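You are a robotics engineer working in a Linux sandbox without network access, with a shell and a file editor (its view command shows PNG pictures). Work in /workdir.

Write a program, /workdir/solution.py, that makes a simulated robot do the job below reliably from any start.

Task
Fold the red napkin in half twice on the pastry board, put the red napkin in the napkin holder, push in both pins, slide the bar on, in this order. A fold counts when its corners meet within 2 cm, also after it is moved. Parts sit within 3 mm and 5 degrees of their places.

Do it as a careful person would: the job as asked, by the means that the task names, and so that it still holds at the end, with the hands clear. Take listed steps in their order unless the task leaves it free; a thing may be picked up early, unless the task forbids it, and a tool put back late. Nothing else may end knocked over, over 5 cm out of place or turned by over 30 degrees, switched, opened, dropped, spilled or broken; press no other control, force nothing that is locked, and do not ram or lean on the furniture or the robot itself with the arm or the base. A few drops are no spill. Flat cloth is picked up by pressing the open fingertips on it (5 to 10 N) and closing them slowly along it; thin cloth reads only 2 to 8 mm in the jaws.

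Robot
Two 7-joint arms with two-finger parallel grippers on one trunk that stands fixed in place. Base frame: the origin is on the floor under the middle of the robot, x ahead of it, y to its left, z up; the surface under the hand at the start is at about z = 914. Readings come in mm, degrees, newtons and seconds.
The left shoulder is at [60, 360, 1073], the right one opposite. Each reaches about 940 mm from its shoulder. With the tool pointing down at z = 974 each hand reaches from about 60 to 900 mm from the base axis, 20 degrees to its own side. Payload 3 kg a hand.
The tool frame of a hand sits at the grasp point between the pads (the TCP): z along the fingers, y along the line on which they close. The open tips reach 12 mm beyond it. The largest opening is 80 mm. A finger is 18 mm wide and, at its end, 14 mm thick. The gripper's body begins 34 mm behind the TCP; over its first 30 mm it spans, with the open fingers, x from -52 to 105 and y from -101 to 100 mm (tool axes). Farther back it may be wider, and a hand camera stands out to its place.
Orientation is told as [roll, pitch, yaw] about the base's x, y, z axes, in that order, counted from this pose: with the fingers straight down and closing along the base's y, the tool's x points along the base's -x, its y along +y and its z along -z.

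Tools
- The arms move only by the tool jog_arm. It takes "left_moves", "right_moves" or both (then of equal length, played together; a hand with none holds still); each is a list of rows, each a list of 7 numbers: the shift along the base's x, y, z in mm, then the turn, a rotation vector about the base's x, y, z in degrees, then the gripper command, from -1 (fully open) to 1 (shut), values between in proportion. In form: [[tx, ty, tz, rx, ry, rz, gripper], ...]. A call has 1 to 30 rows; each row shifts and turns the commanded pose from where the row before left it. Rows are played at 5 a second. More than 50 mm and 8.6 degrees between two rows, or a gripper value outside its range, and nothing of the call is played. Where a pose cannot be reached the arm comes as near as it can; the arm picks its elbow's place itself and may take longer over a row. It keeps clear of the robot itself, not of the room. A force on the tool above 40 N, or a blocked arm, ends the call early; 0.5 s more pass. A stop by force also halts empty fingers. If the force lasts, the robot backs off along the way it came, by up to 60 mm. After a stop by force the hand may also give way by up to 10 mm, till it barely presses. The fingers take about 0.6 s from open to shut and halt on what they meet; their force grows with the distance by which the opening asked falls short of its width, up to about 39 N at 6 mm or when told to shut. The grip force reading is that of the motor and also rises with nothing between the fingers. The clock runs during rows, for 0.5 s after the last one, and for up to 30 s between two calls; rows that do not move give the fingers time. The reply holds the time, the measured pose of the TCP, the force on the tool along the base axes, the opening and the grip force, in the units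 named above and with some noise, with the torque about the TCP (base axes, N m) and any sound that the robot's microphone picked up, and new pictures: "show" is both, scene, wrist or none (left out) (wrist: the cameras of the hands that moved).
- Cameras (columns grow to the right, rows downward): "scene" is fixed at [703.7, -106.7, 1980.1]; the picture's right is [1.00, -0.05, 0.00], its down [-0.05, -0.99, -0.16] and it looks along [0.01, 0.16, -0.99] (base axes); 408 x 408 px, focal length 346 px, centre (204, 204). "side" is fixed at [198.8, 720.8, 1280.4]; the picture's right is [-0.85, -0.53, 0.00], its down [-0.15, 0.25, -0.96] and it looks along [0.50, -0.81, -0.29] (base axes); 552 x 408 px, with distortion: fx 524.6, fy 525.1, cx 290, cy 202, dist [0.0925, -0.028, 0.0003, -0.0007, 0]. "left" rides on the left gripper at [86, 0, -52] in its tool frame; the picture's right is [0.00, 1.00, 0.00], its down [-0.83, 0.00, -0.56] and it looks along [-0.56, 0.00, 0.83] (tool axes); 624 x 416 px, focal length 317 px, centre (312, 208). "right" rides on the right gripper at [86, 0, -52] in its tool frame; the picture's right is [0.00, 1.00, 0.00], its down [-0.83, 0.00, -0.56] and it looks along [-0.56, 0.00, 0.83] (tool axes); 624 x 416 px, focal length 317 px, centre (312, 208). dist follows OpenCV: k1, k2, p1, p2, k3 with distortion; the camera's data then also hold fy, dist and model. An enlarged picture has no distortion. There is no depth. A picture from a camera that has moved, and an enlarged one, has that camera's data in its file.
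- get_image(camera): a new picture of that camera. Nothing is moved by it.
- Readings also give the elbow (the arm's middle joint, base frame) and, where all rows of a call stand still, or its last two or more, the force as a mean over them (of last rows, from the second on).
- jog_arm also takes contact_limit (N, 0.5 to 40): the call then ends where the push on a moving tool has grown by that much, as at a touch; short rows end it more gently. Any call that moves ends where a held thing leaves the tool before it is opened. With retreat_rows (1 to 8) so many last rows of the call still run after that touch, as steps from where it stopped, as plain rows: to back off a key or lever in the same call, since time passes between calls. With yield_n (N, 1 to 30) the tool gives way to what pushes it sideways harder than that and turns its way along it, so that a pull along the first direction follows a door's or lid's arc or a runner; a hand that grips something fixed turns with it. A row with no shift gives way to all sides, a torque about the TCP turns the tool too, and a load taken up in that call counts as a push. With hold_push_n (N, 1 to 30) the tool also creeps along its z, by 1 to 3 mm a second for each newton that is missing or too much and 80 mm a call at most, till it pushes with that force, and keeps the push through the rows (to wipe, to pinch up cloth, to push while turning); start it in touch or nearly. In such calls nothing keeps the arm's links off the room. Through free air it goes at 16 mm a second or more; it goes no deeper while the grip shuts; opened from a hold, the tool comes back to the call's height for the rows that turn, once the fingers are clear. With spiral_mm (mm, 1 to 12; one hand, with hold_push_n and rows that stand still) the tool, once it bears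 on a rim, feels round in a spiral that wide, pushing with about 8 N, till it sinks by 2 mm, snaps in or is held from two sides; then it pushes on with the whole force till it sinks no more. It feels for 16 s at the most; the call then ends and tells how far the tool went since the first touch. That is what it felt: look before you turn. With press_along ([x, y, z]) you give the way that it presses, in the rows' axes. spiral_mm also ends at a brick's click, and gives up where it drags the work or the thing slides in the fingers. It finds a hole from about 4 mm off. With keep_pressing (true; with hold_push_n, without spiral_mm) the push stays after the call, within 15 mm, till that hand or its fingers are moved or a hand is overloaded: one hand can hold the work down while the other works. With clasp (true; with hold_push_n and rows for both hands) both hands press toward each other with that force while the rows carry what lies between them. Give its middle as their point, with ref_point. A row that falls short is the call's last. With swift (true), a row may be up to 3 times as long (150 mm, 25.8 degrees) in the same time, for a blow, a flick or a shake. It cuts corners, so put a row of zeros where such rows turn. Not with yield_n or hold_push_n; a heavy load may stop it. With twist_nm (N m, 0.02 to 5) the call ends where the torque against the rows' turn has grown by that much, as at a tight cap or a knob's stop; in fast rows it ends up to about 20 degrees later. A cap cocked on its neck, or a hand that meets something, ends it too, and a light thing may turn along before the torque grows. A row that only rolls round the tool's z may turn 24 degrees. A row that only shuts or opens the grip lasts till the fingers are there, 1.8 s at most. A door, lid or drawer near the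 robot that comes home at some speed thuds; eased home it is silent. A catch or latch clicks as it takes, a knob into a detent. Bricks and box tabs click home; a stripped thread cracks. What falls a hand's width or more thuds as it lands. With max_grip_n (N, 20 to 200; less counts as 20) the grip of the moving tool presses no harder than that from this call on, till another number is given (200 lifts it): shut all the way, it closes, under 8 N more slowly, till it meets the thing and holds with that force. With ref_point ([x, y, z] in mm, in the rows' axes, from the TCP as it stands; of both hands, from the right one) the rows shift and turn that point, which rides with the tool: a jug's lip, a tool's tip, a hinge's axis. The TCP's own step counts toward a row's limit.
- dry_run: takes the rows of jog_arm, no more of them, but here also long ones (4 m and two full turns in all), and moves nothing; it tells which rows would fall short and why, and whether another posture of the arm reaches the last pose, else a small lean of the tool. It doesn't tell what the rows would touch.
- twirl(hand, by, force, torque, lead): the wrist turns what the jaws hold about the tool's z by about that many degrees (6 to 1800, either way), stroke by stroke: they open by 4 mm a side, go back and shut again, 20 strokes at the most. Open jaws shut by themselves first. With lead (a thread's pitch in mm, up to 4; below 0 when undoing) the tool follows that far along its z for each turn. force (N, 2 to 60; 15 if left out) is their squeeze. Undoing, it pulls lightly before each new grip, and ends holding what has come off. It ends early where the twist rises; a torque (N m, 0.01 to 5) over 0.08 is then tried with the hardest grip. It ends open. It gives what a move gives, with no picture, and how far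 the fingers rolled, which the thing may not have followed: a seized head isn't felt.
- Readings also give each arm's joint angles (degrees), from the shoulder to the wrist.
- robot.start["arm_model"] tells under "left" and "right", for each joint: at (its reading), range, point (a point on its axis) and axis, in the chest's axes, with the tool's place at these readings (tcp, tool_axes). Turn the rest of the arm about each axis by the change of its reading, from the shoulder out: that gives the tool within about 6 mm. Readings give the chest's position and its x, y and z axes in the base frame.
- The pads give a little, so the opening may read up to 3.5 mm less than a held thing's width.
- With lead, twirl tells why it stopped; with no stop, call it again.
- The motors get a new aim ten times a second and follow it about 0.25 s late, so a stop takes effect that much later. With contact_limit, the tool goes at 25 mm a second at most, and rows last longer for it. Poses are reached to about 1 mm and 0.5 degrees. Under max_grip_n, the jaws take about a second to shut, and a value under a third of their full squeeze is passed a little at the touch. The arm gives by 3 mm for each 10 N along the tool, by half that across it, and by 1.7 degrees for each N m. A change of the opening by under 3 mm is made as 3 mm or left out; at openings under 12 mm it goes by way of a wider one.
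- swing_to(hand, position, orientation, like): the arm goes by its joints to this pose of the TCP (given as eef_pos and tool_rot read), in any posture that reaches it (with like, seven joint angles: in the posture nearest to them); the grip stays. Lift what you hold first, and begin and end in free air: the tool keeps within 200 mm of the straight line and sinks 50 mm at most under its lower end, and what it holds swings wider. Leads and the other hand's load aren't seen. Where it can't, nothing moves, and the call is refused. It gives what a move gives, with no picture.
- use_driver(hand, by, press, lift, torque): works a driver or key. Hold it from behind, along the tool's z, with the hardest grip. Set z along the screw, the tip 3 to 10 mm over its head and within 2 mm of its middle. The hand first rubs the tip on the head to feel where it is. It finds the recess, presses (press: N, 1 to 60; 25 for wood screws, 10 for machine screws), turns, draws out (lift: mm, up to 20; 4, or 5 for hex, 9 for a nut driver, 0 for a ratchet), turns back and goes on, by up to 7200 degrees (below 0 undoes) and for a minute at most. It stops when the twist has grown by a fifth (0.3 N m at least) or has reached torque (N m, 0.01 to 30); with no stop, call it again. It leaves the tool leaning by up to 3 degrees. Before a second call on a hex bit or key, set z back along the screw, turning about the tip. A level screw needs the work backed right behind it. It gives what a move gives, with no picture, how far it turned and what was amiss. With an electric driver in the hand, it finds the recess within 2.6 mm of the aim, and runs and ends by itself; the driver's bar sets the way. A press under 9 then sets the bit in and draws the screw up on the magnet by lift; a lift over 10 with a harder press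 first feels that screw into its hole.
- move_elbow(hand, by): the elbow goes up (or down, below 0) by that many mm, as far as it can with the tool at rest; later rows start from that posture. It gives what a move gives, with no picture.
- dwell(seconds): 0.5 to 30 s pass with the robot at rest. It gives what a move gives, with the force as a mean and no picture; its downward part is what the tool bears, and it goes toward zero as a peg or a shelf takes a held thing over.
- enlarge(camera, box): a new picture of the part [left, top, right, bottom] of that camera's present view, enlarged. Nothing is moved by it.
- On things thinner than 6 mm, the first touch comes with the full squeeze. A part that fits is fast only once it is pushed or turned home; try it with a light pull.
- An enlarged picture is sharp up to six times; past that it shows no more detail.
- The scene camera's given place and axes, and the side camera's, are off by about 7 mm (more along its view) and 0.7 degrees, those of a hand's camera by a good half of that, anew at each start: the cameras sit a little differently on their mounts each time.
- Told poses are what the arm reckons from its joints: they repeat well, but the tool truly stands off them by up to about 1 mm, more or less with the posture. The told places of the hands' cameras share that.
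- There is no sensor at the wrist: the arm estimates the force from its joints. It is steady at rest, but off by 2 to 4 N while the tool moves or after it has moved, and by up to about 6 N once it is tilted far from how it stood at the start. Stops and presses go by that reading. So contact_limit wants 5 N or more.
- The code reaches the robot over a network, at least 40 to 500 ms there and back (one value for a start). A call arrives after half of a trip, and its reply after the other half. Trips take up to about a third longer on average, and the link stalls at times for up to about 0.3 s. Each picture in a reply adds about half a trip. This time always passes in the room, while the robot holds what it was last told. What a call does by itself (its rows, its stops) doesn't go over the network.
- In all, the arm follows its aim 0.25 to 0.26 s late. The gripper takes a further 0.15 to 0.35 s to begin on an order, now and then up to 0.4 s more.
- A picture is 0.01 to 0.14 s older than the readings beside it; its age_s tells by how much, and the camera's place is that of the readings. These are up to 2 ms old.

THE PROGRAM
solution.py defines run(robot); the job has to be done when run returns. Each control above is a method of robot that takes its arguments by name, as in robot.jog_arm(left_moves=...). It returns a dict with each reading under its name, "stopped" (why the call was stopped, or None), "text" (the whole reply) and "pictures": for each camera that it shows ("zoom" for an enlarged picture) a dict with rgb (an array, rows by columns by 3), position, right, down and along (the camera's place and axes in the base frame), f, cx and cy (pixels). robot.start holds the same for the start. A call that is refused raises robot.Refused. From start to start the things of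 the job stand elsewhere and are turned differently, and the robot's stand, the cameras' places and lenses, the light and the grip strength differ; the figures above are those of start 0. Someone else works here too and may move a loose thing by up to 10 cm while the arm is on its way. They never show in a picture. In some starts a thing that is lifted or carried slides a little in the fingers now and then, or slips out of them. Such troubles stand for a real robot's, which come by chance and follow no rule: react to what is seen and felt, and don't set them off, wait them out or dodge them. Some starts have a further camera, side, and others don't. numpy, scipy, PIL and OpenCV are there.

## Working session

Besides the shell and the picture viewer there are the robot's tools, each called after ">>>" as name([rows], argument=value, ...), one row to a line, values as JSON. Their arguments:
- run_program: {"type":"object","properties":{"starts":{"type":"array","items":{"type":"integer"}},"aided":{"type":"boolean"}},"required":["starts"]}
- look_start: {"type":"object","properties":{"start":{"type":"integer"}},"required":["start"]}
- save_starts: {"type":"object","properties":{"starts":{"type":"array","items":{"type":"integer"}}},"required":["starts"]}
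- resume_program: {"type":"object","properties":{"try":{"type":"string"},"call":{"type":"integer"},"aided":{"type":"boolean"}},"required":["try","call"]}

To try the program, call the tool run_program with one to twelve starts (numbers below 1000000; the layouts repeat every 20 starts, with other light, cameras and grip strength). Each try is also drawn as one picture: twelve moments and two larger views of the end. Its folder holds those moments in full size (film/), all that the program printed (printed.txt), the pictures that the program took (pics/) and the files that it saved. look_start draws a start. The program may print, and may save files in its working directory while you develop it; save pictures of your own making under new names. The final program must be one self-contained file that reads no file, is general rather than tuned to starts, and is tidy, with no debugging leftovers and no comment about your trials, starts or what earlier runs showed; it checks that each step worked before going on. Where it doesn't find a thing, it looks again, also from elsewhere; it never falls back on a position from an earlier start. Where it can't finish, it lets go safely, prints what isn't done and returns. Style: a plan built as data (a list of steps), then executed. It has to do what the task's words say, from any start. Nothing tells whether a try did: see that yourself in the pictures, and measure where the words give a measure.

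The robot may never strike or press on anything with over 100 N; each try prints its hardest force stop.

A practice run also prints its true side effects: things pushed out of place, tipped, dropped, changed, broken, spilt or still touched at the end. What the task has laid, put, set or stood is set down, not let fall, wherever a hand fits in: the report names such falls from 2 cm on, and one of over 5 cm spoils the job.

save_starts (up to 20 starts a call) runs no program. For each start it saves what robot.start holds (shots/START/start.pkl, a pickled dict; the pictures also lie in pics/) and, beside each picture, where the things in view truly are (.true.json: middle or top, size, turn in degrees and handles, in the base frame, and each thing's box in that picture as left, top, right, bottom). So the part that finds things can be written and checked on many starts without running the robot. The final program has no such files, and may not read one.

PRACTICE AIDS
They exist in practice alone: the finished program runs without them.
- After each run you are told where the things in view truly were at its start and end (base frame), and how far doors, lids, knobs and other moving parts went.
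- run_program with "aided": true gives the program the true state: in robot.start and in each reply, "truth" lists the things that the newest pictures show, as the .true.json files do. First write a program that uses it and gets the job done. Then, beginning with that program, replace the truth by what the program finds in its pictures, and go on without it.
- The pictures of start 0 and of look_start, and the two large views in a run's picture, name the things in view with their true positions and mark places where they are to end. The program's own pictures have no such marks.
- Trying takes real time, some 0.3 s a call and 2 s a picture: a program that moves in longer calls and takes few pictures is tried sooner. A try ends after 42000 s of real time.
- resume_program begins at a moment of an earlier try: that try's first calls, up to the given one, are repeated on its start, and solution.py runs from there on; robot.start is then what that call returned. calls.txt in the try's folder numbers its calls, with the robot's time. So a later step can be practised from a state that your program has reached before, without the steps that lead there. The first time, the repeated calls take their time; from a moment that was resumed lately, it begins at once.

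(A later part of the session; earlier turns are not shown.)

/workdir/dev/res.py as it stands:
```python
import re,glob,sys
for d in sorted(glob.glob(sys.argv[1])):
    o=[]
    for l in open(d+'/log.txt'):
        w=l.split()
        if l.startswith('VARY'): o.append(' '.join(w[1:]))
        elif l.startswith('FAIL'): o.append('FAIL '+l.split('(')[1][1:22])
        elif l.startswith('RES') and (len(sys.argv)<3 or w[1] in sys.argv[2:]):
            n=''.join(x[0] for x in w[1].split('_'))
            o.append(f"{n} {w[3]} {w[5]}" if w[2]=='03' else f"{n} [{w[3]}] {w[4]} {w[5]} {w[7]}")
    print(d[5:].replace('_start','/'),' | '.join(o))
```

>>> run_program(starts=[42,150,156,101,151,152,153,200,201,202,203,204], aided=true)

```text
start 42: the program ran to its end; ended at 353 s after 209 calls; force stops 0; side effects: none; picture: runs/068_start42/film.png
truly, at the start (base frame, mm): red napkin middle [750.0, 35.0, 927.0], its own corners [[593.0, 166.0, 915.0], [612.0, -114.0, 927.0], [908.0, -101.0, 927.0], [887.0, 192.0, 926.0]], 97% lying open; pastry board top [792.0, 6.0, 926.0], turned -91.0 degrees; napkin holder top [690.0, -300.0, 922.0], turned 0.0 degrees; weight bar middle [701.0, 310.0, 923.0], turned 5.0 degrees; brass pin middle [705.0, 397.0, 946.0], turned -71.0 degrees; brass pin middle [752.0, 413.0, 946.0], turned -71.0 degrees; napkin holder middle [690.0, -300.0, 927.0], turned 0.0 degrees; pastry board middle [792.0, 6.0, 920.0], turned -91.0 degrees; bottle stopper middle [661.0, 253.0, 924.0], turned -174.0 degrees; cutlery drawer middle [736.0, -255.0, 786.0], slid to 0.0 (shut 0.0, open 380.0)
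truly, at the end (base frame, mm): red napkin middle [693.0, -303.0, 924.0], its own corners [[766.0, -234.0, 925.0], [763.0, -236.0, 924.0], [767.0, -237.0, 923.0], [767.0, -232.0, 926.0]], 26% lying open; pastry board top [793.0, 6.0, 926.0], turned -91.0 degrees; napkin holder top [690.0, -300.0, 922.0], turned 0.0 degrees; weight bar middle [689.0, -300.0, 949.0], turned 0.0 degrees; brass pin middle [806.0, -300.0, 950.0], turned -75.0 degrees; brass pin middle [574.0, -299.0, 950.0], turned -75.0 degrees; napkin holder middle [690.0, -300.0, 927.0], turned 0.0 degrees; bottle stopper middle [661.0, 253.0, 924.0], turned -174.0 degrees; pin block middle [730.0, 405.0, 924.0], turned 20.0 degrees; cutlery drawer middle [736.0, -255.0, 786.0], slid to 0.0 (shut 0.0, open 380.0); towel drawer middle [737.0, 172.0, 787.0], slid to 0.0 (shut 0.0, open 380.0); wrap drawer middle [740.0, 527.0, 789.0], slid to 0.0 (shut 0.0, open 380.0); pastry board middle [793.0, 6.0, 920.0], turned -91.0 degrees; tea towel middle [960.0, 501.0, 917.0], its own corners [[793.0, 615.0, 915.0], [795.0, 611.0, 917.0], [802.0, 612.0, 918.0], [807.0, 612.0, 920.0]], 27% lying open
truly, parts that move: cutlery drawer slides from 0 (shut) to 380 (open) mm: 0 at the start, 0 to 0 on the way, 0 at the end; towel drawer slides from 0 (shut) to 380 (open) mm: 0 at the start, 0 to 0 on the way, 0 at the end; wrap drawer slides from 0 (shut) to 380 (open) mm: 0 at the start, 0 to 0 on the way, 0 at the end
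Done.

start 150: the program ran to its end; ended at 300 s after 227 calls; force stops 0; side effects: none; picture: runs/068_start150/film.png
truly, at the start (base frame, mm): red napkin middle [727.0, 42.0, 928.0], its own corners [[573.0, 180.0, 927.0], [582.0, -100.0, 927.0], [879.0, -101.0, 927.0], [871.0, 193.0, 927.0]], 98% lying open; pastry board top [730.0, 16.0, 926.0], turned -88.0 degrees; napkin holder top [690.0, -300.0, 922.0], turned 0.0 degrees; weight bar middle [750.0, 328.0, 923.0], turned 0.0 degrees; brass pin middle [622.0, 393.0, 946.0], turned -83.0 degrees; brass pin middle [672.0, 399.0, 946.0], turned -83.0 degrees; pin block middle [647.0, 396.0, 924.0], turned 7.0 degrees; bottle stopper middle [661.0, 253.0, 924.0], turned -174.0 degrees; napkin holder middle [690.0, -300.0, 927.0], turned 0.0 degrees; pastry board middle [730.0, 16.0, 920.0], turned -88.0 degrees; towel drawer middle [737.0, 172.0, 787.0], slid to 0.0 (shut 0.0, open 380.0); wrap drawer middle [740.0, 527.0, 789.0], slid to 0.0 (shut 0.0, open 380.0)
truly, at the end (base frame, mm): red napkin middle [692.0, -301.0, 924.0], its own corners [[763.0, -230.0, 925.0], [761.0, -231.0, 924.0], [764.0, -233.0, 923.0], [762.0, -229.0, 926.0]], 25% lying open; pastry board top [730.0, 16.0, 926.0], turned -88.0 degrees; napkin holder top [690.0, -300.0, 922.0], turned 0.0 degrees; weight bar middle [688.0, -299.0, 949.0], turned 0.0 degrees; brass pin middle [806.0, -300.0, 950.0], turned -75.0 degrees; brass pin middle [573.0, -300.0, 950.0], turned -75.0 degrees; pin block middle [645.0, 396.0, 924.0], turned 7.0 degrees; napkin holder middle [690.0, -300.0, 927.0], turned 0.0 degrees; bottle stopper middle [661.0, 253.0, 924.0], turned -174.0 degrees; cutlery drawer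 middle [736.0, -255.0, 786.0], slid to 0.0 (shut 0.0, open 380.0); towel drawer middle [737.0, 172.0, 787.0], slid to 0.0 (shut 0.0, open 380.0); pastry board middle [730.0, 16.0, 920.0], turned -88.0 degrees; wrap drawer middle [740.0, 527.0, 789.0], slid to 0.0 (shut 0.0, open 380.0); tea towel middle [960.0, 501.0, 917.0], its own corners [[793.0, 615.0, 915.0], [795.0, 611.0, 917.0], [802.0, 612.0, 918.0], [807.0, 612.0, 920.0]], 27% lying open
truly, parts that move: towel drawer slides from 0 (shut) to 380 (open) mm: 0 at the start, 0 to 0 on the way, 0 at the end; wrap drawer slides from 0 (shut) to 380 (open) mm: 0 at the start, 0 to 0 on the way, 0 at the end; cutlery drawer slides from 0 (shut) to 380 (open) mm: 0 at the start, 0 to 0 on the way, 0 at the end
slide the bar on: the fingers do not get round the bar
Done.

start 156: the program ran to its end; ended at 400 s after 249 calls; force stops 0; side effects: none; picture: runs/068_start156/film.png
truly, at the start (base frame, mm): red napkin middle [745.0, 10.0, 927.0], its own corners [[586.0, 139.0, 915.0], [609.0, -141.0, 927.0], [905.0, -123.0, 927.0], [879.0, 169.0, 927.0]], 97% lying open; pastry board top [787.0, 7.0, 926.0], turned -89.0 degrees; napkin holder top [690.0, -300.0, 922.0], turned 0.0 degrees; weight bar middle [672.0, 322.0, 923.0], turned 6.0 degrees; brass pin middle [706.0, 423.0, 946.0], turned -108.0 degrees; brass pin middle [754.0, 407.0, 946.0], turned -108.0 degrees; napkin holder middle [690.0, -300.0, 927.0], turned 0.0 degrees; pastry board middle [787.0, 7.0, 920.0], turned -89.0 degrees; bottle stopper middle [661.0, 253.0, 924.0], turned -174.0 degrees; cutlery drawer middle [736.0, -255.0, 786.0], slid to 0.0 (shut 0.0, open 380.0); pin block middle [730.0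, 415.0, 924.0], turned -18.0 degrees
truly, at the end (base frame, mm): red napkin middle [692.0, -299.0, 924.0], its own corners [[763.0, -227.0, 925.0], [760.0, -230.0, 924.0], [764.0, -232.0, 923.0], [763.0, -226.0, 926.0]], 24% lying open; pastry board top [787.0, 8.0, 926.0], turned -89.0 degrees; napkin holder top [690.0, -301.0, 922.0], turned 0.0 degrees; weight bar middle [690.0, -301.0, 949.0], turned 0.0 degrees; brass pin middle [573.0, -301.0, 950.0], turned -105.0 degrees; brass pin middle [806.0, -300.0, 950.0], turned -105.0 degrees; napkin holder middle [690.0, -301.0, 927.0], turned 0.0 degrees; bottle stopper middle [661.0, 253.0, 924.0], turned -174.0 degrees; pin block middle [731.0, 415.0, 924.0], turned -18.0 degrees; cutlery drawer middle [736.0, -255.0, 786.0], slid to 0.0 (shut 0.0, open 380.0); towel drawer middle [737.0, 172.0, 787.0], slid to 0.0 (shut 0.0, open 380.0); wrap drawer middle [740.0, 527.0, 789.0], slid to 0.0 (shut 0.0, open 380.0); pastry board middle [787.0, 8.0, 920.0], turned -89.0 degrees; tea towel middle [960.0, 501.0, 917.0], its own corners [[793.0, 615.0, 915.0], [795.0, 611.0, 917.0], [802.0, 612.0, 918.0], [807.0, 612.0, 920.0]], 27% lying open
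truly, parts that move: cutlery drawer slides from 0 (shut) to 380 (open) mm: 0 at the start, 0 to 0 on the way, 0 at the end; towel drawer slides from 0 (shut) to 380 (open) mm: 0 at the start, 0 to 0 on the way, 0 at the end; wrap drawer slides from 0 (shut) to 380 (open) mm: 0 at the start, 0 to 0 on the way, 0 at the end
slide the bar on: the part is not in the left hand
Done.

start 101: the program ran to its end; ended at 502 s after 341 calls; force stops 0; side effects: none; picture: runs/068_start101/film.png
truly, at the start (base frame, mm): red napkin middle [717.0, -50.0, 925.0], its own corners [[574.0, 98.0, 915.0], [568.0, -184.0, 915.0], [860.0, -201.0, 927.0], [869.0, 93.0, 927.0]], 97% lying open; pastry board top [807.0, -32.0, 926.0], turned -87.0 degrees; napkin holder top [690.0, -350.0, 922.0], turned 0.0 degrees; weight bar middle [697.0, 270.0, 923.0], turned 7.0 degrees; brass pin middle [674.0, 371.0, 946.0], turned -110.0 degrees; brass pin middle [721.0, 354.0, 946.0], turned -110.0 degrees; bottle stopper middle [661.0, 203.0, 924.0], turned -174.0 degrees; pin block middle [697.0, 363.0, 924.0], turned -20.0 degrees; napkin holder middle [690.0, -350.0, 927.0], turned 0.0 degrees; pastry board middle [807.0, -32.0, 920.0], turned -87.0 degrees
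truly, at the end (base frame, mm): red napkin middle [688.0, -354.0, 924.0], its own corners [[757.0, -281.0, 925.0], [754.0, -282.0, 924.0], [758.0, -285.0, 923.0], [757.0, -281.0, 926.0]], 27% lying open; pastry board top [807.0, -33.0, 926.0], turned -87.0 degrees; napkin holder top [688.0, -350.0, 922.0], turned 0.0 degrees; weight bar middle [688.0, -350.0, 949.0], turned 1.0 degrees; brass pin middle [572.0, -351.0, 950.0], turned -105.0 degrees; brass pin middle [804.0, -350.0, 950.0], turned -105.0 degrees; napkin holder middle [688.0, -350.0, 927.0], turned 0.0 degrees; pin block middle [692.0, 362.0, 924.0], turned -21.0 degrees; bottle stopper middle [661.0, 203.0, 924.0], turned -174.0 degrees; cutlery drawer middle [736.0, -305.0, 786.0], slid to 0.0 (shut 0.0, open 380.0); wrap drawer middle [740.0, 477.0, 789.0], slid to 0.0 (shut 0.0, open 380.0); towel drawer middle [737.0, 122.0, 787.0], slid to 0.0 (shut 0.0, open 380.0); pastry board middle [807.0, -33.0, 920.0], turned -87.0 degrees; tea towel middle [960.0, 451.0, 917.0], its own corners [[793.0, 565.0, 915.0], [795.0, 561.0, 917.0], [802.0, 562.0, 918.0], [807.0, 562.0, 920.0]], 27% lying open
truly, parts that move: cutlery drawer slides from 0 (shut) to 380 (open) mm: 0 at the start, 0 to 0 on the way, 0 at the end; towel drawer slides from 0 (shut) to 380 (open) mm: 0 at the start, 0 to 0 on the way, 0 at the end; wrap drawer slides from 0 (shut) to 380 (open) mm: 0 at the start, 0 to 0 on the way, 0 at the end
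slide the bar on: stopped in row 3 (left hand): the held thing left the tool; the commanded pose is now the measured one
slide the bar on: the bar does not slide down the pins
slide the bar on: stopped in row 1 (right hand): the held thing left the tool; the commanded pose is now the measured one
Done.

start 151: the program ran to its end; ended at 392 s after 258 calls; force stops 0; side effects: none; picture: runs/068_start151/film.png
truly, at the start (base frame, mm): red napkin middle [728.0, 9.0, 928.0], its own corners [[563.0, 133.0, 927.0], [596.0, -146.0, 927.0], [892.0, -120.0, 927.0], [858.0, 172.0, 927.0]], 98% lying open; pastry board top [736.0, 25.0, 926.0], turned -88.0 degrees; napkin holder top [690.0, -300.0, 922.0], turned 0.0 degrees; weight bar middle [727.0, 319.0, 923.0], turned 6.0 degrees; brass pin middle [599.0, 405.0, 946.0], turned -109.0 degrees; brass pin middle [647.0, 388.0, 946.0], turned -109.0 degrees; pin block middle [623.0, 396.0, 924.0], turned -19.0 degrees; bottle stopper middle [661.0, 253.0, 924.0], turned -174.0 degrees; napkin holder middle [690.0, -300.0, 927.0], turned 0.0 degrees; pastry board middle [736.0, 25.0, 920.0], turned -88.0 degrees
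truly, at the end (base frame, mm): red napkin middle [693.0, -299.0, 924.0], its own corners [[765.0, -228.0, 925.0], [762.0, -229.0, 924.0], [768.0, -233.0, 923.0], [764.0, -228.0, 926.0]], 25% lying open; pastry board top [736.0, 25.0, 926.0], turned -88.0 degrees; napkin holder top [690.0, -297.0, 922.0], turned 0.0 degrees; weight bar middle [689.0, -297.0, 949.0], turned 179.0 degrees; brass pin middle [574.0, -297.0, 950.0], turned -106.0 degrees; brass pin middle [806.0, -298.0, 950.0], turned -106.0 degrees; pin block middle [623.0, 396.0, 924.0], turned -19.0 degrees; napkin holder middle [690.0, -297.0, 927.0], turned 0.0 degrees; bottle stopper middle [661.0, 253.0, 924.0], turned -174.0 degrees; cutlery drawer middle [736.0, -255.0, 786.0], slid to 0.0 (shut 0.0, open 380.0); towel drawer middle [737.0, 172.0, 787.0], slid to 0.0 (shut 0.0, open 380.0); pastry board middle [736.0, 25.0, 920.0], turned -88.0 degrees; wrap drawer middle [740.0, 527.0, 789.0], slid to 0.0 (shut 0.0, open 380.0); tea towel middle [960.0, 501.0, 917.0], its own corners [[793.0, 615.0, 915.0], [795.0, 611.0, 917.0], [802.0, 612.0, 918.0], [807.0, 612.0, 920.0]], 27% lying open
truly, parts that move: cutlery drawer slides from 0 (shut) to 380 (open) mm: 0 at the start, 0 to 0 on the way, 0 at the end; towel drawer slides from 0 (shut) to 380 (open) mm: 0 at the start, 0 to 0 on the way, 0 at the end; wrap drawer slides from 0 (shut) to 380 (open) mm: 0 at the start, 0 to 0 on the way, 0 at the end
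Done.

start 152: the program ran to its end; ended at 390 s after 255 calls; force stops 0; side effects: none; picture: runs/068_start152/film.png
truly, at the start (base frame, mm): red napkin middle [731.0, 40.0, 927.0], its own corners [[583.0, 181.0, 915.0], [587.0, -100.0, 915.0], [880.0, -105.0, 927.0], [877.0, 189.0, 927.0]], 97% lying open; pastry board top [786.0, 19.0, 926.0], turned -88.0 degrees; napkin holder top [690.0, -300.0, 922.0], turned 0.0 degrees; weight bar middle [778.0, 369.0, 923.0], turned -91.0 degrees; brass pin middle [672.0, 322.0, 946.0], turned -58.0 degrees; brass pin middle [714.0, 348.0, 946.0], turned -58.0 degrees; bottle stopper middle [661.0, 253.0, 924.0], turned -174.0 degrees; pin block middle [693.0, 335.0, 924.0], turned 32.0 degrees; napkin holder middle [690.0, -300.0, 927.0], turned 0.0 degrees; pastry board middle [786.0, 19.0, 920.0], turned -88.0 degrees
truly, at the end (base frame, mm): red napkin middle [691.0, -298.0, 924.0], its own corners [[759.0, -225.0, 925.0], [758.0, -227.0, 924.0], [762.0, -228.0, 923.0], [760.0, -224.0, 926.0]], 26% lying open; pastry board top [786.0, 19.0, 926.0], turned -88.0 degrees; napkin holder top [690.0, -300.0, 922.0], turned 0.0 degrees; weight bar middle [691.0, -299.0, 949.0], turned 0.0 degrees; brass pin middle [806.0, -299.0, 950.0], turned -45.0 degrees; brass pin middle [574.0, -301.0, 950.0], turned -45.0 degrees; pin block middle [693.0, 335.0, 924.0], turned 32.0 degrees; napkin holder middle [690.0, -300.0, 927.0], turned 0.0 degrees; bottle stopper middle [661.0, 253.0, 924.0], turned -174.0 degrees; cutlery drawer middle [736.0, -255.0, 786.0], slid to 0.0 (shut 0.0, open 380.0); towel drawer middle [737.0, 172.0, 787.0], slid to 0.0 (shut 0.0, open 380.0); pastry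 board middle [786.0, 19.0, 920.0], turned -88.0 degrees; tea towel middle [960.0, 501.0, 917.0], its own corners [[793.0, 615.0, 915.0], [795.0, 611.0, 917.0], [802.0, 612.0, 918.0], [807.0, 612.0, 920.0]], 27% lying open
truly, parts that move: cutlery drawer slides from 0 (shut) to 380 (open) mm: 0 at the start, 0 to 0 on the way, 0 at the end; towel drawer slides from 0 (shut) to 380 (open) mm: 0 at the start, 0 to 0 on the way, 0 at the end; wrap drawer slides from 0 (shut) to 380 (open) mm: 0 at the start, 0 to 0 on the way, 0 at the end
slide the bar on: the bar does not slide down the pins
Done.

start 153: the program ran to its end; ended at 364 s after 250 calls; force stops 0; side effects: none; picture: runs/068_start153/film.png
truly, at the start (base frame, mm): red napkin middle [744.0, -12.0, 928.0], its own corners [[596.0, 133.0, 927.0], [593.0, -148.0, 927.0], [889.0, -161.0, 927.0], [894.0, 132.0, 927.0]], 99% lying open; pastry board top [763.0, -20.0, 926.0], turned -87.0 degrees; napkin holder top [690.0, -350.0, 922.0], turned 0.0 degrees; weight bar middle [701.0, 270.0, 923.0], turned 5.0 degrees; brass pin middle [646.0, 379.0, 946.0], turned -100.0 degrees; brass pin middle [696.0, 371.0, 946.0], turned -100.0 degrees; bottle stopper middle [661.0, 203.0, 924.0], turned -174.0 degrees; napkin holder middle [690.0, -350.0, 927.0], turned 0.0 degrees; pin block middle [671.0, 375.0, 924.0], turned -10.0 degrees; pastry board middle [763.0, -20.0, 920.0], turned -87.0 degrees; cutlery drawer middle [736.0, -305.0, 786.0], slid to 0.0 (shut 0.0, open 380.0)
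truly, at the end (base frame, mm): red napkin middle [692.0, -351.0, 924.0], its own corners [[763.0, -279.0, 925.0], [759.0, -280.0, 924.0], [764.0, -283.0, 923.0], [762.0, -278.0, 926.0]], 25% lying open; pastry board top [764.0, -20.0, 926.0], turned -87.0 degrees; napkin holder top [690.0, -351.0, 922.0], turned 0.0 degrees; weight bar middle [691.0, -351.0, 949.0], turned 0.0 degrees; brass pin middle [574.0, -351.0, 950.0], turned -105.0 degrees; brass pin middle [806.0, -351.0, 950.0], turned -105.0 degrees; pin block middle [671.0, 375.0, 924.0], turned -10.0 degrees; napkin holder middle [690.0, -351.0, 927.0], turned 0.0 degrees; bottle stopper middle [661.0, 203.0, 924.0], turned -174.0 degrees; pastry board middle [764.0, -20.0, 920.0], turned -87.0 degrees; tea towel middle [960.0, 451.0, 917.0], its own corners [[793.0, 565.0, 915.0], [795.0, 561.0, 917.0], [802.0, 562.0, 918.0], [807.0, 562.0, 920.0]], 27% lying open
truly, parts that move: cutlery drawer slides from 0 (shut) to 380 (open) mm: 0 at the start, 0 to 0 on the way, 0 at the end; towel drawer slides from 0 (shut) to 380 (open) mm: 0 at the start, 0 to 0 on the way, 0 at the end; wrap drawer slides from 0 (shut) to 380 (open) mm: 0 at the start, 0 to 0 on the way, 0 at the end
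slide the bar on: the bar does not slide down the pins
Done.

start 200: the program ran to its end; ended at 355 s after 259 calls; force stops 1, the hardest at 40 N; side effects: none; picture: runs/068_start200/film.png
truly, at the start (base frame, mm): red napkin middle [755.0, 17.0, 927.0], its own corners [[606.0, 157.0, 915.0], [612.0, -124.0, 915.0], [905.0, -128.0, 927.0], [900.0, 166.0, 927.0]], 97% lying open; pastry board top [809.0, 14.0, 926.0], turned -89.0 degrees; napkin holder top [690.0, -300.0, 922.0], turned 0.0 degrees; weight bar middle [666.0, 314.0, 923.0], turned -3.0 degrees; brass pin middle [647.0, 370.0, 946.0], turned -92.0 degrees; brass pin middle [697.0, 368.0, 946.0], turned -92.0 degrees; napkin holder middle [690.0, -300.0, 927.0], turned 0.0 degrees; bottle stopper middle [661.0, 253.0, 924.0], turned -174.0 degrees; pastry board middle [809.0, 14.0, 920.0], turned -89.0 degrees; pin block middle [672.0, 369.0, 924.0], turned -2.0 degrees; cutlery drawer middle [736.0, -255.0, 786.0], slid to 0.0 (shut 0.0, open 380.0)
truly, at the end (base frame, mm): red napkin middle [691.0, -301.0, 924.0], its own corners [[761.0, -229.0, 925.0], [759.0, -230.0, 924.0], [763.0, -232.0, 923.0], [762.0, -228.0, 926.0]], 25% lying open; pastry board top [809.0, 14.0, 926.0], turned -89.0 degrees; napkin holder top [690.0, -300.0, 922.0], turned 0.0 degrees; weight bar middle [690.0, -300.0, 949.0], turned 0.0 degrees; brass pin middle [575.0, -300.0, 950.0], turned -93.0 degrees; brass pin middle [806.0, -300.0, 950.0], turned -105.0 degrees; pin block middle [675.0, 369.0, 924.0], turned -2.0 degrees; napkin holder middle [690.0, -300.0, 927.0], turned 0.0 degrees; bottle stopper middle [659.0, 253.0, 924.0], turned -175.0 degrees; cutlery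 drawer middle [736.0, -255.0, 786.0], slid to 0.0 (shut 0.0, open 380.0); towel drawer middle [737.0, 172.0, 787.0], slid to 0.0 (shut 0.0, open 380.0); wrap drawer middle [740.0, 527.0, 789.0], slid to 0.0 (shut 0.0, open 380.0); pastry board middle [809.0, 14.0, 920.0], turned -89.0 degrees; tea towel middle [960.0, 501.0, 917.0], its own corners [[793.0, 615.0, 915.0], [795.0, 611.0, 917.0], [802.0, 612.0, 918.0], [807.0, 612.0, 920.0]], 27% lying open
truly, parts that move: cutlery drawer slides from 0 (shut) to 380 (open) mm: 0 at the start, 0 to 0 on the way, 0 at the end; towel drawer slides from 0 (shut) to 380 (open) mm: 0 at the start, 0 to 0 on the way, 0 at the end; wrap drawer slides from 0 (shut) to 380 (open) mm: 0 at the start, 0 to 0 on the way, 0 at the end
put in the far pin: stopped in row 4 (left hand): the held thing left the tool; the commanded pose is now the measured one
slide the bar on: the fingers do not get round the bar
Done.

start 201: the program ran to its end; ended at 452 s after 311 calls; force stops 0; side effects: none; picture: runs/068_start201/film.png
truly, at the start (base frame, mm): red napkin middle [717.0, -50.0, 925.0], its own corners [[574.0, 98.0, 915.0], [568.0, -184.0, 915.0], [860.0, -201.0, 927.0], [869.0, 93.0, 927.0]], 97% lying open; pastry board top [807.0, -32.0, 926.0], turned -87.0 degrees; napkin holder top [690.0, -350.0, 922.0], turned 0.0 degrees; weight bar middle [697.0, 270.0, 923.0], turned 7.0 degrees; brass pin middle [674.0, 371.0, 946.0], turned -110.0 degrees; brass pin middle [721.0, 354.0, 946.0], turned -110.0 degrees; bottle stopper middle [661.0, 203.0, 924.0], turned -174.0 degrees; pin block middle [697.0, 363.0, 924.0], turned -20.0 degrees; napkin holder middle [690.0, -350.0, 927.0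], turned 0.0 degrees; pastry board middle [807.0, -32.0, 920.0], turned -87.0 degrees; cutlery drawer middle [736.0, -305.0, 786.0], slid to 0.0 (shut 0.0, open 380.0); towel drawer middle [737.0, 122.0, 787.0], slid to 0.0 (shut 0.0, open 380.0)
truly, at the end (base frame, mm): red napkin middle [691.0, -353.0, 924.0], its own corners [[763.0, -283.0, 925.0], [760.0, -285.0, 924.0], [765.0, -286.0, 923.0], [763.0, -282.0, 926.0]], 26% lying open; pastry board top [807.0, -32.0, 926.0], turned -87.0 degrees; napkin holder top [689.0, -351.0, 922.0], turned 0.0 degrees; weight bar middle [688.0, -352.0, 949.0], turned 0.0 degrees; brass pin middle [573.0, -350.0, 950.0], turned -16.0 degrees; brass pin middle [805.0, -352.0, 950.0], turned -106.0 degrees; napkin holder middle [689.0, -351.0, 927.0], turned 0.0 degrees; pin block middle [696.0, 363.0, 924.0], turned -21.0 degrees; bottle stopper middle [661.0, 203.0, 924.0], turned -174.0 degrees; cutlery drawer middle [736.0, -305.0, 786.0], slid to 0.0 (shut 0.0, open 380.0); wrap drawer middle [740.0, 477.0, 789.0], slid to 0.0 (shut 0.0, open 380.0); towel drawer middle [737.0, 122.0, 787.0], slid to 0.0 (shut 0.0, open 380.0); pastry board middle [807.0, -32.0, 920.0], turned -87.0 degrees; tea towel middle [960.0, 451.0, 917.0], its own corners [[793.0, 565.0, 915.0], [795.0, 561.0, 917.0], [802.0, 562.0, 918.0], [807.0, 562.0, 920.0]], 27% lying open
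truly, parts that move: cutlery drawer slides from 0 (shut) to 380 (open) mm: 0 at the start, 0 to 0 on the way, 0 at the end; towel drawer slides from 0 (shut) to 380 (open) mm: 0 at the start, 0 to 0 on the way, 0 at the end; wrap drawer slides from 0 (shut) to 380 (open) mm: 0 at the start, 0 to 0 on the way, 0 at the end
put in the far pin: stopped in row 3 (right hand): the held thing left the tool; the commanded pose is now the measured one
put in the near pin: stopped in row 13 (left hand): the held thing left the tool; the commanded pose is now the measured one
put in the near pin: stopped in row 2 (left hand): the held thing left the tool; the commanded pose is now the measured one
Done.

start 202: the program ran to its end; ended at 473 s after 293 calls; force stops 0; side effects: none; picture: runs/068_start202/film.png
truly, at the start (base frame, mm): red napkin middle [750.0, 35.0, 927.0], its own corners [[593.0, 166.0, 915.0], [612.0, -114.0, 927.0], [908.0, -101.0, 927.0], [887.0, 192.0, 926.0]], 97% lying open; pastry board top [792.0, 6.0, 926.0], turned -91.0 degrees; napkin holder top [690.0, -300.0, 922.0], turned 0.0 degrees; weight bar middle [701.0, 310.0, 923.0], turned 5.0 degrees; brass pin middle [705.0, 397.0, 946.0], turned -71.0 degrees; brass pin middle [752.0, 413.0, 946.0], turned -71.0 degrees; bottle stopper middle [661.0, 253.0, 924.0], turned -174.0 degrees; napkin holder middle [690.0, -300.0, 927.0], turned 0.0 degrees; pastry board middle [792.0, 6.0, 920.0], turned -91.0 degrees; pin block middle [728.0, 405.0, 924.0], turned 19.0 degrees
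truly, at the end (base frame, mm): red napkin middle [693.0, -297.0, 924.0], its own corners [[762.0, -224.0, 925.0], [760.0, -226.0, 924.0], [767.0, -230.0, 923.0], [762.0, -223.0, 926.0]], 26% lying open; pastry board top [793.0, 3.0, 926.0], turned -90.0 degrees; napkin holder top [691.0, -299.0, 922.0], turned 0.0 degrees; weight bar middle [701.0, 310.0, 923.0], turned 5.0 degrees; brass pin middle [807.0, -300.0, 950.0], turned -75.0 degrees; brass pin middle [576.0, -300.0, 950.0], turned -75.0 degrees; pin block middle [730.0, 405.0, 924.0], turned 19.0 degrees; napkin holder middle [691.0, -299.0, 927.0], turned 0.0 degrees; wrap drawer middle [740.0, 527.0, 789.0], slid to 0.0 (shut 0.0, open 380.0); tea towel middle [960.0, 501.0, 917.0], its own corners [[793.0, 615.0, 915.0], [795.0, 611.0, 917.0], [802.0, 612.0, 918.0], [807.0, 612.0, 920.0]], 27% lying open; bottle stopper middle [661.0, 253.0, 924.0], turned -174.0 degrees; cutlery drawer middle [736.0, -255.0, 786.0], slid to 0.0 (shut 0.0, open 380.0); pastry board middle [793.0, 3.0, 920.0], turned -90.0 degrees; towel drawer middle [737.0, 172.0, 787.0], slid to 0.0 (shut 0.0, open 380.0)
truly, parts that move: cutlery drawer slides from 0 (shut) to 380 (open) mm: 0 at the start, 0 to 0 on the way, 0 at the end; towel drawer slides from 0 (shut) to 380 (open) mm: 0 at the start, 0 to 0 on the way, 0 at the end; wrap drawer slides from 0 (shut) to 380 (open) mm: 0 at the start, 0 to 0 on the way, 0 at the end
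put in the near pin: the part is nowhere to be seen
Not done: put in the near pin; push the near pin home; slide the bar on; take the hands away

start 203: the program ran to its end; ended at 317 s after 203 calls; force stops 0; side effects: none; picture: runs/068_start203/film.png
truly, at the start (base frame, mm): red napkin middle [757.0, 26.0, 928.0], its own corners [[609.0, 171.0, 927.0], [607.0, -110.0, 927.0], [902.0, -123.0, 927.0], [907.0, 171.0, 927.0]], 98% lying open; pastry board top [743.0, 17.0, 926.0], turned -89.0 degrees; napkin holder top [690.0, -300.0, 922.0], turned 0.0 degrees; weight bar middle [683.0, 328.0, 923.0], turned -3.0 degrees; brass pin middle [636.0, 402.0, 946.0], turned -103.0 degrees; brass pin middle [685.0, 391.0, 946.0], turned -103.0 degrees; pin block middle [661.0, 397.0, 924.0], turned -13.0 degrees; napkin holder middle [690.0, -300.0, 927.0], turned 0.0 degrees; bottle stopper middle [661.0, 253.0, 924.0], turned -174.0 degrees; pastry board middle [743.0, 17.0, 920.0], turned -89.0 degrees; cutlery drawer middle [736.0, -255.0, 786.0], slid to 0.0 (shut 0.0, open 380.0)
truly, at the end (base frame, mm): red napkin middle [695.0, -308.0, 925.0], its own corners [[771.0, -241.0, 925.0], [767.0, -243.0, 924.0], [773.0, -249.0, 923.0], [771.0, -239.0, 926.0]], 26% lying open; pastry board top [742.0, 17.0, 926.0], turned -89.0 degrees; napkin holder top [690.0, -300.0, 922.0], turned 0.0 degrees; weight bar middle [689.0, -301.0, 949.0], turned 0.0 degrees; brass pin middle [574.0, -300.0, 950.0], turned -105.0 degrees; brass pin middle [806.0, -301.0, 950.0], turned -106.0 degrees; pin block middle [659.0, 397.0, 924.0], turned -13.0 degrees; napkin holder middle [690.0, -300.0, 927.0], turned 0.0 degrees; bottle stopper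 middle [661.0, 253.0, 924.0], turned -174.0 degrees; cutlery drawer middle [736.0, -255.0, 786.0], slid to 0.0 (shut 0.0, open 380.0); towel drawer middle [737.0, 172.0, 787.0], slid to 0.0 (shut 0.0, open 380.0); pastry board middle [742.0, 17.0, 920.0], turned -89.0 degrees; wrap drawer middle [740.0, 527.0, 789.0], slid to 0.0 (shut 0.0, open 380.0); tea towel middle [960.0, 501.0, 917.0], its own corners [[793.0, 615.0, 915.0], [795.0, 611.0, 917.0], [802.0, 612.0, 918.0], [807.0, 612.0, 920.0]], 27% lying open
truly, parts that move: cutlery drawer slides from 0 (shut) to 380 (open) mm: 0 at the start, 0 to 0 on the way, 0 at the end; towel drawer slides from 0 (shut) to 380 (open) mm: 0 at the start, 0 to 0 on the way, 0 at the end; wrap drawer slides from 0 (shut) to 380 (open) mm: 0 at the start, 0 to 0 on the way, 0 at the end
Done.

start 204: the program ran to its end; ended at 484 s after 351 calls; force stops 0; side effects: none; picture: runs/068_start204/film.png
truly, at the start (base frame, mm): red napkin middle [714.0, 8.0, 928.0], its own corners [[561.0, 148.0, 927.0], [568.0, -133.0, 927.0], [864.0, -136.0, 926.0], [859.0, 158.0, 927.0]], 98% lying open; pastry board top [716.0, 43.0, 926.0], turned -91.0 degrees; napkin holder top [690.0, -300.0, 922.0], turned 0.0 degrees; weight bar middle [689.0, 304.0, 923.0], turned 2.0 degrees; brass pin middle [613.0, 409.0, 946.0], turned -127.0 degrees; brass pin middle [654.0, 379.0, 946.0], turned -127.0 degrees; pastry board middle [716.0, 43.0, 920.0], turned -91.0 degrees; napkin holder middle [690.0, -300.0, 927.0], turned 0.0 degrees; bottle stopper middle [661.0, 253.0, 924.0], turned -174.0 degrees; pin block middle [634.0, 394.0, 924.0], turned -37.0 degrees; cutlery drawer middle [736.0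, -255.0, 786.0], slid to 0.0 (shut 0.0, open 380.0)
truly, at the end (base frame, mm): red napkin middle [686.0, -296.0, 925.0], its own corners [[743.0, -208.0, 924.0], [741.0, -209.0, 923.0], [764.0, -235.0, 923.0], [744.0, -225.0, 927.0]], 27% lying open; pastry board top [716.0, 43.0, 926.0], turned -91.0 degrees; napkin holder top [690.0, -300.0, 922.0], turned 0.0 degrees; weight bar middle [690.0, -302.0, 949.0], turned 0.0 degrees; brass pin middle [574.0, -300.0, 950.0], turned -15.0 degrees; brass pin middle [806.0, -301.0, 950.0], turned -75.0 degrees; pin block middle [636.0, 394.0, 924.0], turned -37.0 degrees; napkin holder middle [690.0, -300.0, 927.0], turned 0.0 degrees; bottle stopper middle [661.0, 253.0, 924.0], turned -174.0 degrees; cutlery drawer middle [736.0, -255.0, 786.0], slid to 0.0 (shut 0.0, open 380.0); pastry board middle [716.0, 43.0, 920.0], turned -91.0 degrees; towel drawer middle [737.0, 172.0, 787.0], slid to 0.0 (shut 0.0, open 380.0); wrap drawer middle [740.0, 527.0, 789.0], slid to 0.0 (shut 0.0, open 380.0); tea towel middle [960.0, 501.0, 917.0], its own corners [[793.0, 615.0, 915.0], [795.0, 611.0, 917.0], [802.0, 612.0, 918.0], [807.0, 612.0, 920.0]], 27% lying open
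truly, parts that move: cutlery drawer slides from 0 (shut) to 380 (open) mm: 0 at the start, 0 to 0 on the way, 0 at the end; towel drawer slides from 0 (shut) to 380 (open) mm: 0 at the start, 0 to 0 on the way, 0 at the end; wrap drawer slides from 0 (shut) to 380 (open) mm: 0 at the start, 0 to 0 on the way, 0 at the end
put in the far pin: stopped in row 11 (left hand): the held thing left the tool; the commanded pose is now the measured one
put in the near pin: stopped in row 4 (left hand): the held thing left the tool; the commanded pose is now the measured one
put in the near pin: stopped in row 8 (right hand): the held thing left the tool; the commanded pose is now the measured one
Done.
```

```bash
cd /workdir && python3 dev/res.py 'runs/068*'; grep -H "same_end" runs/068*/log.txt | sed 's/runs.068_//; s/.log.txt://' | tr '\n' ';'; echo; grep -n -A12 "ACT pin_stands" runs/068_start202/log.txt | cut -c1-220 | tail -40
```

```text
068/101 101 {'along': 3.5, 'across': 0} | fo -3,1,0 -4,2,0 | fa [6] -2,4,2 -6,2,1 -2,4,3 | cn [6] -1,4,2 -5,3,1 -1,4,3 | FAIL stopped in row 3  | FAIL the bar does not slid | FAIL stopped in row 1 
068/150 None {'along': 0, 'across': 0} | fo -2,1,0 -2,2,0 | fa [6] -1,3,2 -4,2,1 -2,5,3 | cn [5] -1,3,2 -3,2,1 -2,4,3 | FAIL the fingers do not ge
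068/151 151 {'along': 0, 'across': 3.5} | fo -3,1,0 -4,2,0 | fa [9] -4,6,2 -7,5,1 -5,7,3 | cn [7] -3,5,2 -6,4,1 -3,6,3
068/152 152 {'along': 8, 'across': 0} | fo -4,1,0 -4,2,0 | fa [9] -6,4,2 -7,2,1 -6,6,3 | cn [5] -3,3,2 -4,1,1 -2,4,3 | FAIL the bar does not slid
068/153 153 {'along': 0, 'across': 7} | fo -4,2,0 -4,2,0 | fa [8] -2,5,2 -7,4,1 -3,7,3 | cn [5] -1,3,2 -5,2,1 -1,4,3 | FAIL the bar does not slid
068/156 None {'along': 0, 'across': 0} | fo -5,3,0 -4,3,0 | fa [8] -3,5,2 -5,2,1 -2,7,3 | cn [7] -2,5,2 -5,2,1 -1,6,3 | FAIL the part is not in th
068/200 None {'along': 0, 'across': 0} | fo -3,1,0 -4,3,0 | fa [6] -2,4,2 -5,2,1 -2,5,3 | cn [6] -2,4,2 -4,3,1 -1,5,3 | FAIL stopped in row 4  | FAIL the fingers do not ge
068/201 None {'along': 0, 'across': 0} | fo -4,2,0 -4,2,0 | fa [6] -2,4,2 -5,1,1 -2,5,3 | cn [5] -2,3,2 -5,2,1 -2,4,3 | FAIL stopped in row 3  | FAIL stopped in row 13  | FAIL stopped in row 2 
068/202 None {'along': 0, 'across': 0} | fo -5,2,0 -4,2,0 | fa [11] -7,6,2 -8,4,1 -7,8,3 | cn [9] -6,6,2 -7,4,1 -5,7,3 | FAIL the part is nowhere t
068/203 None {'along': 0, 'across': 0} | fo -3,1,0 -5,2,0 | fa [10] -2,7,2 -6,5,1 -2,9,3 | cn [11] -2,8,2 -6,6,1 -2,10,3
068/204 None {'along': 0, 'across': 0} | fo -1,1,0 -3,3,-1 | fa [40] -17,32,0 -20,29,0 -27,29,2 | cn [35] -21,28,1 -23,26,0 -21,10,4 | FAIL stopped in row 11  | FAIL stopped in row 4  | FAIL stopped in row 8 
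068/42 None {'along': 0, 'across': 0} | fo -5,2,0 -5,2,0 | fa [5] -2,2,2 -5,0,1 -2,3,3 | cn [6] -1,3,2 -4,1,1 0,5,3
start101    = same_end 1.0;start101    = same_end 1.0;start101    = same_end 1.0;start150    = same_end 1.0;start151    = same_end 1.0;start151    = same_end 1.0;start152    = same_end 1.0;start152    = same_end 1.0;start153    = same_end 1.0;start153    = same_end 1.0;start156    = same_end 1.0;start200    = same_end 1.0;start201    = same_end 1.0;start203    = same_end 1.0;start204    = same_end 1.0;start42    = same_end 1.0;
187-  #112 t=201.8/2 | l 600.2,329.9,1089.5 r-0,0,-90 F0.5,0.7,1.4 g31.7 | r 689.5,-342.5,1088.6 r0,0,90 F-0.5,-0.3,0.1 g80.0  
188-      T red napkin 761,-224,925 760,-226,924 767,-230,923 762,-223,926 top 936.0 open 0.26
189-      T napkin holder 691,-299,922 y0.0
190-      T brass pin 807,-300,950 y-75.0 t0; 753,413,946 y-70.0 t0; 
191-    view v113_pin_stands_r
192-    = find_holder [690.5,-297.5 yaw 0.2 210x210]
193-    = upright_pins [[805.6, -296.6, 940.0]]
194-GOAL pin_stands True [680.9,-291.3 yaw 1.8 134x126]
195-STEP push the far pin home call 113
196-ACT look_for_holder
197-  #114 t=204.6/2 | l 600.1,330.1,1089.5 r-0,0,-90 F-0.1,-0.3,1 g31.7 | r 689.8,-343.7,1089.5 r0,0,90 F-0.5,0.9,0.3 g80.0  
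198-    view v115_look_for_holder_r
--
205:ACT pin_stands
206-  #119 t=214.5/2 | l 599.8,330.5,1089.4 r-0,0,-90 F-0.9,0.7,-1 g31.7 | r 690.7,-342.3,1089.2 r0,0,90 F0.5,-1.3,1.6 g80.0  
207-    view v120_pin_stands_r
208-    = find_holder [690.5,-297.5 yaw 0.2 210x210]
209-    = upright_pins [[805.3, -296.9, 940.0]]
210-GOAL pin_stands False [680.9,-291.3 yaw 1.8 134x126]
211-ACT fetch_pin
212-  #121 t=216.9/2 | l 700.1,350.4,1079.5 r-0,0,-90 F0.4,-0.5,-1.3 g80.0 | r 600.2,-329.6,1085.1 r0,0,90 F1.6,-1.7,-0.2 g80.0  
213-  #122 t=218.1/1 | l 664.9,350.1,1078.3 r0,0,-90 F1.8,-0.8,-0.7 g80.0  
214-    view v123_fetch_pin_l
215-  #124 t=220.2/1 | l 734.5,350,1079.1 r-0,0,-90 F0.2,-0.9,-0.6 g80.0  
216-    view v125_fetch_pin_l
217-    = upright_pins [[748.3, 415.6, 926.0]]
--
261:ACT pin_stands
262-  #155 t=276.2/2 | l 599.3,329.6,1089.8 r0,0,-90 F0.4,-0.4,0.6 g31.8 | r 690.6,-342.8,1094.8 r0,-0,90 F-0.2,0.8,-0.3 g80.0  
263-      T red napkin 762,-224,925 760,-226,924 767,-230,923 762,-223,926 top 936.0 open 0.26
264-      T brass pin 807,-300,950 y-75.0 t0; 576,-300,950 y-75.0 t0; 
265-    view v156_pin_stands_r
266-    = find_holder [690.5,-297.5 yaw 0.2 210x210]
267-    = upright_pins [[806.3, -296.0, 940.0]]
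268-GOAL pin_stands False [680.9,-291.3 yaw 1.8 134x126]
269-ACT fetch_pin
270-  #157 t=279.2/2 | l 699.2,129.7,1129.5 r0,0,-90 F-0.1,-0.8,-0.5 g80.0 | r 699.8,-130.4,1129.5 r0,0,90 F0,-0.3,0.3 g80.0  
271-    view v158_fetch_pin_l
272-    view v159_fetch_pin_r
273-    = find_board [792.5,4.5 yaw 0.0 350x350]
```

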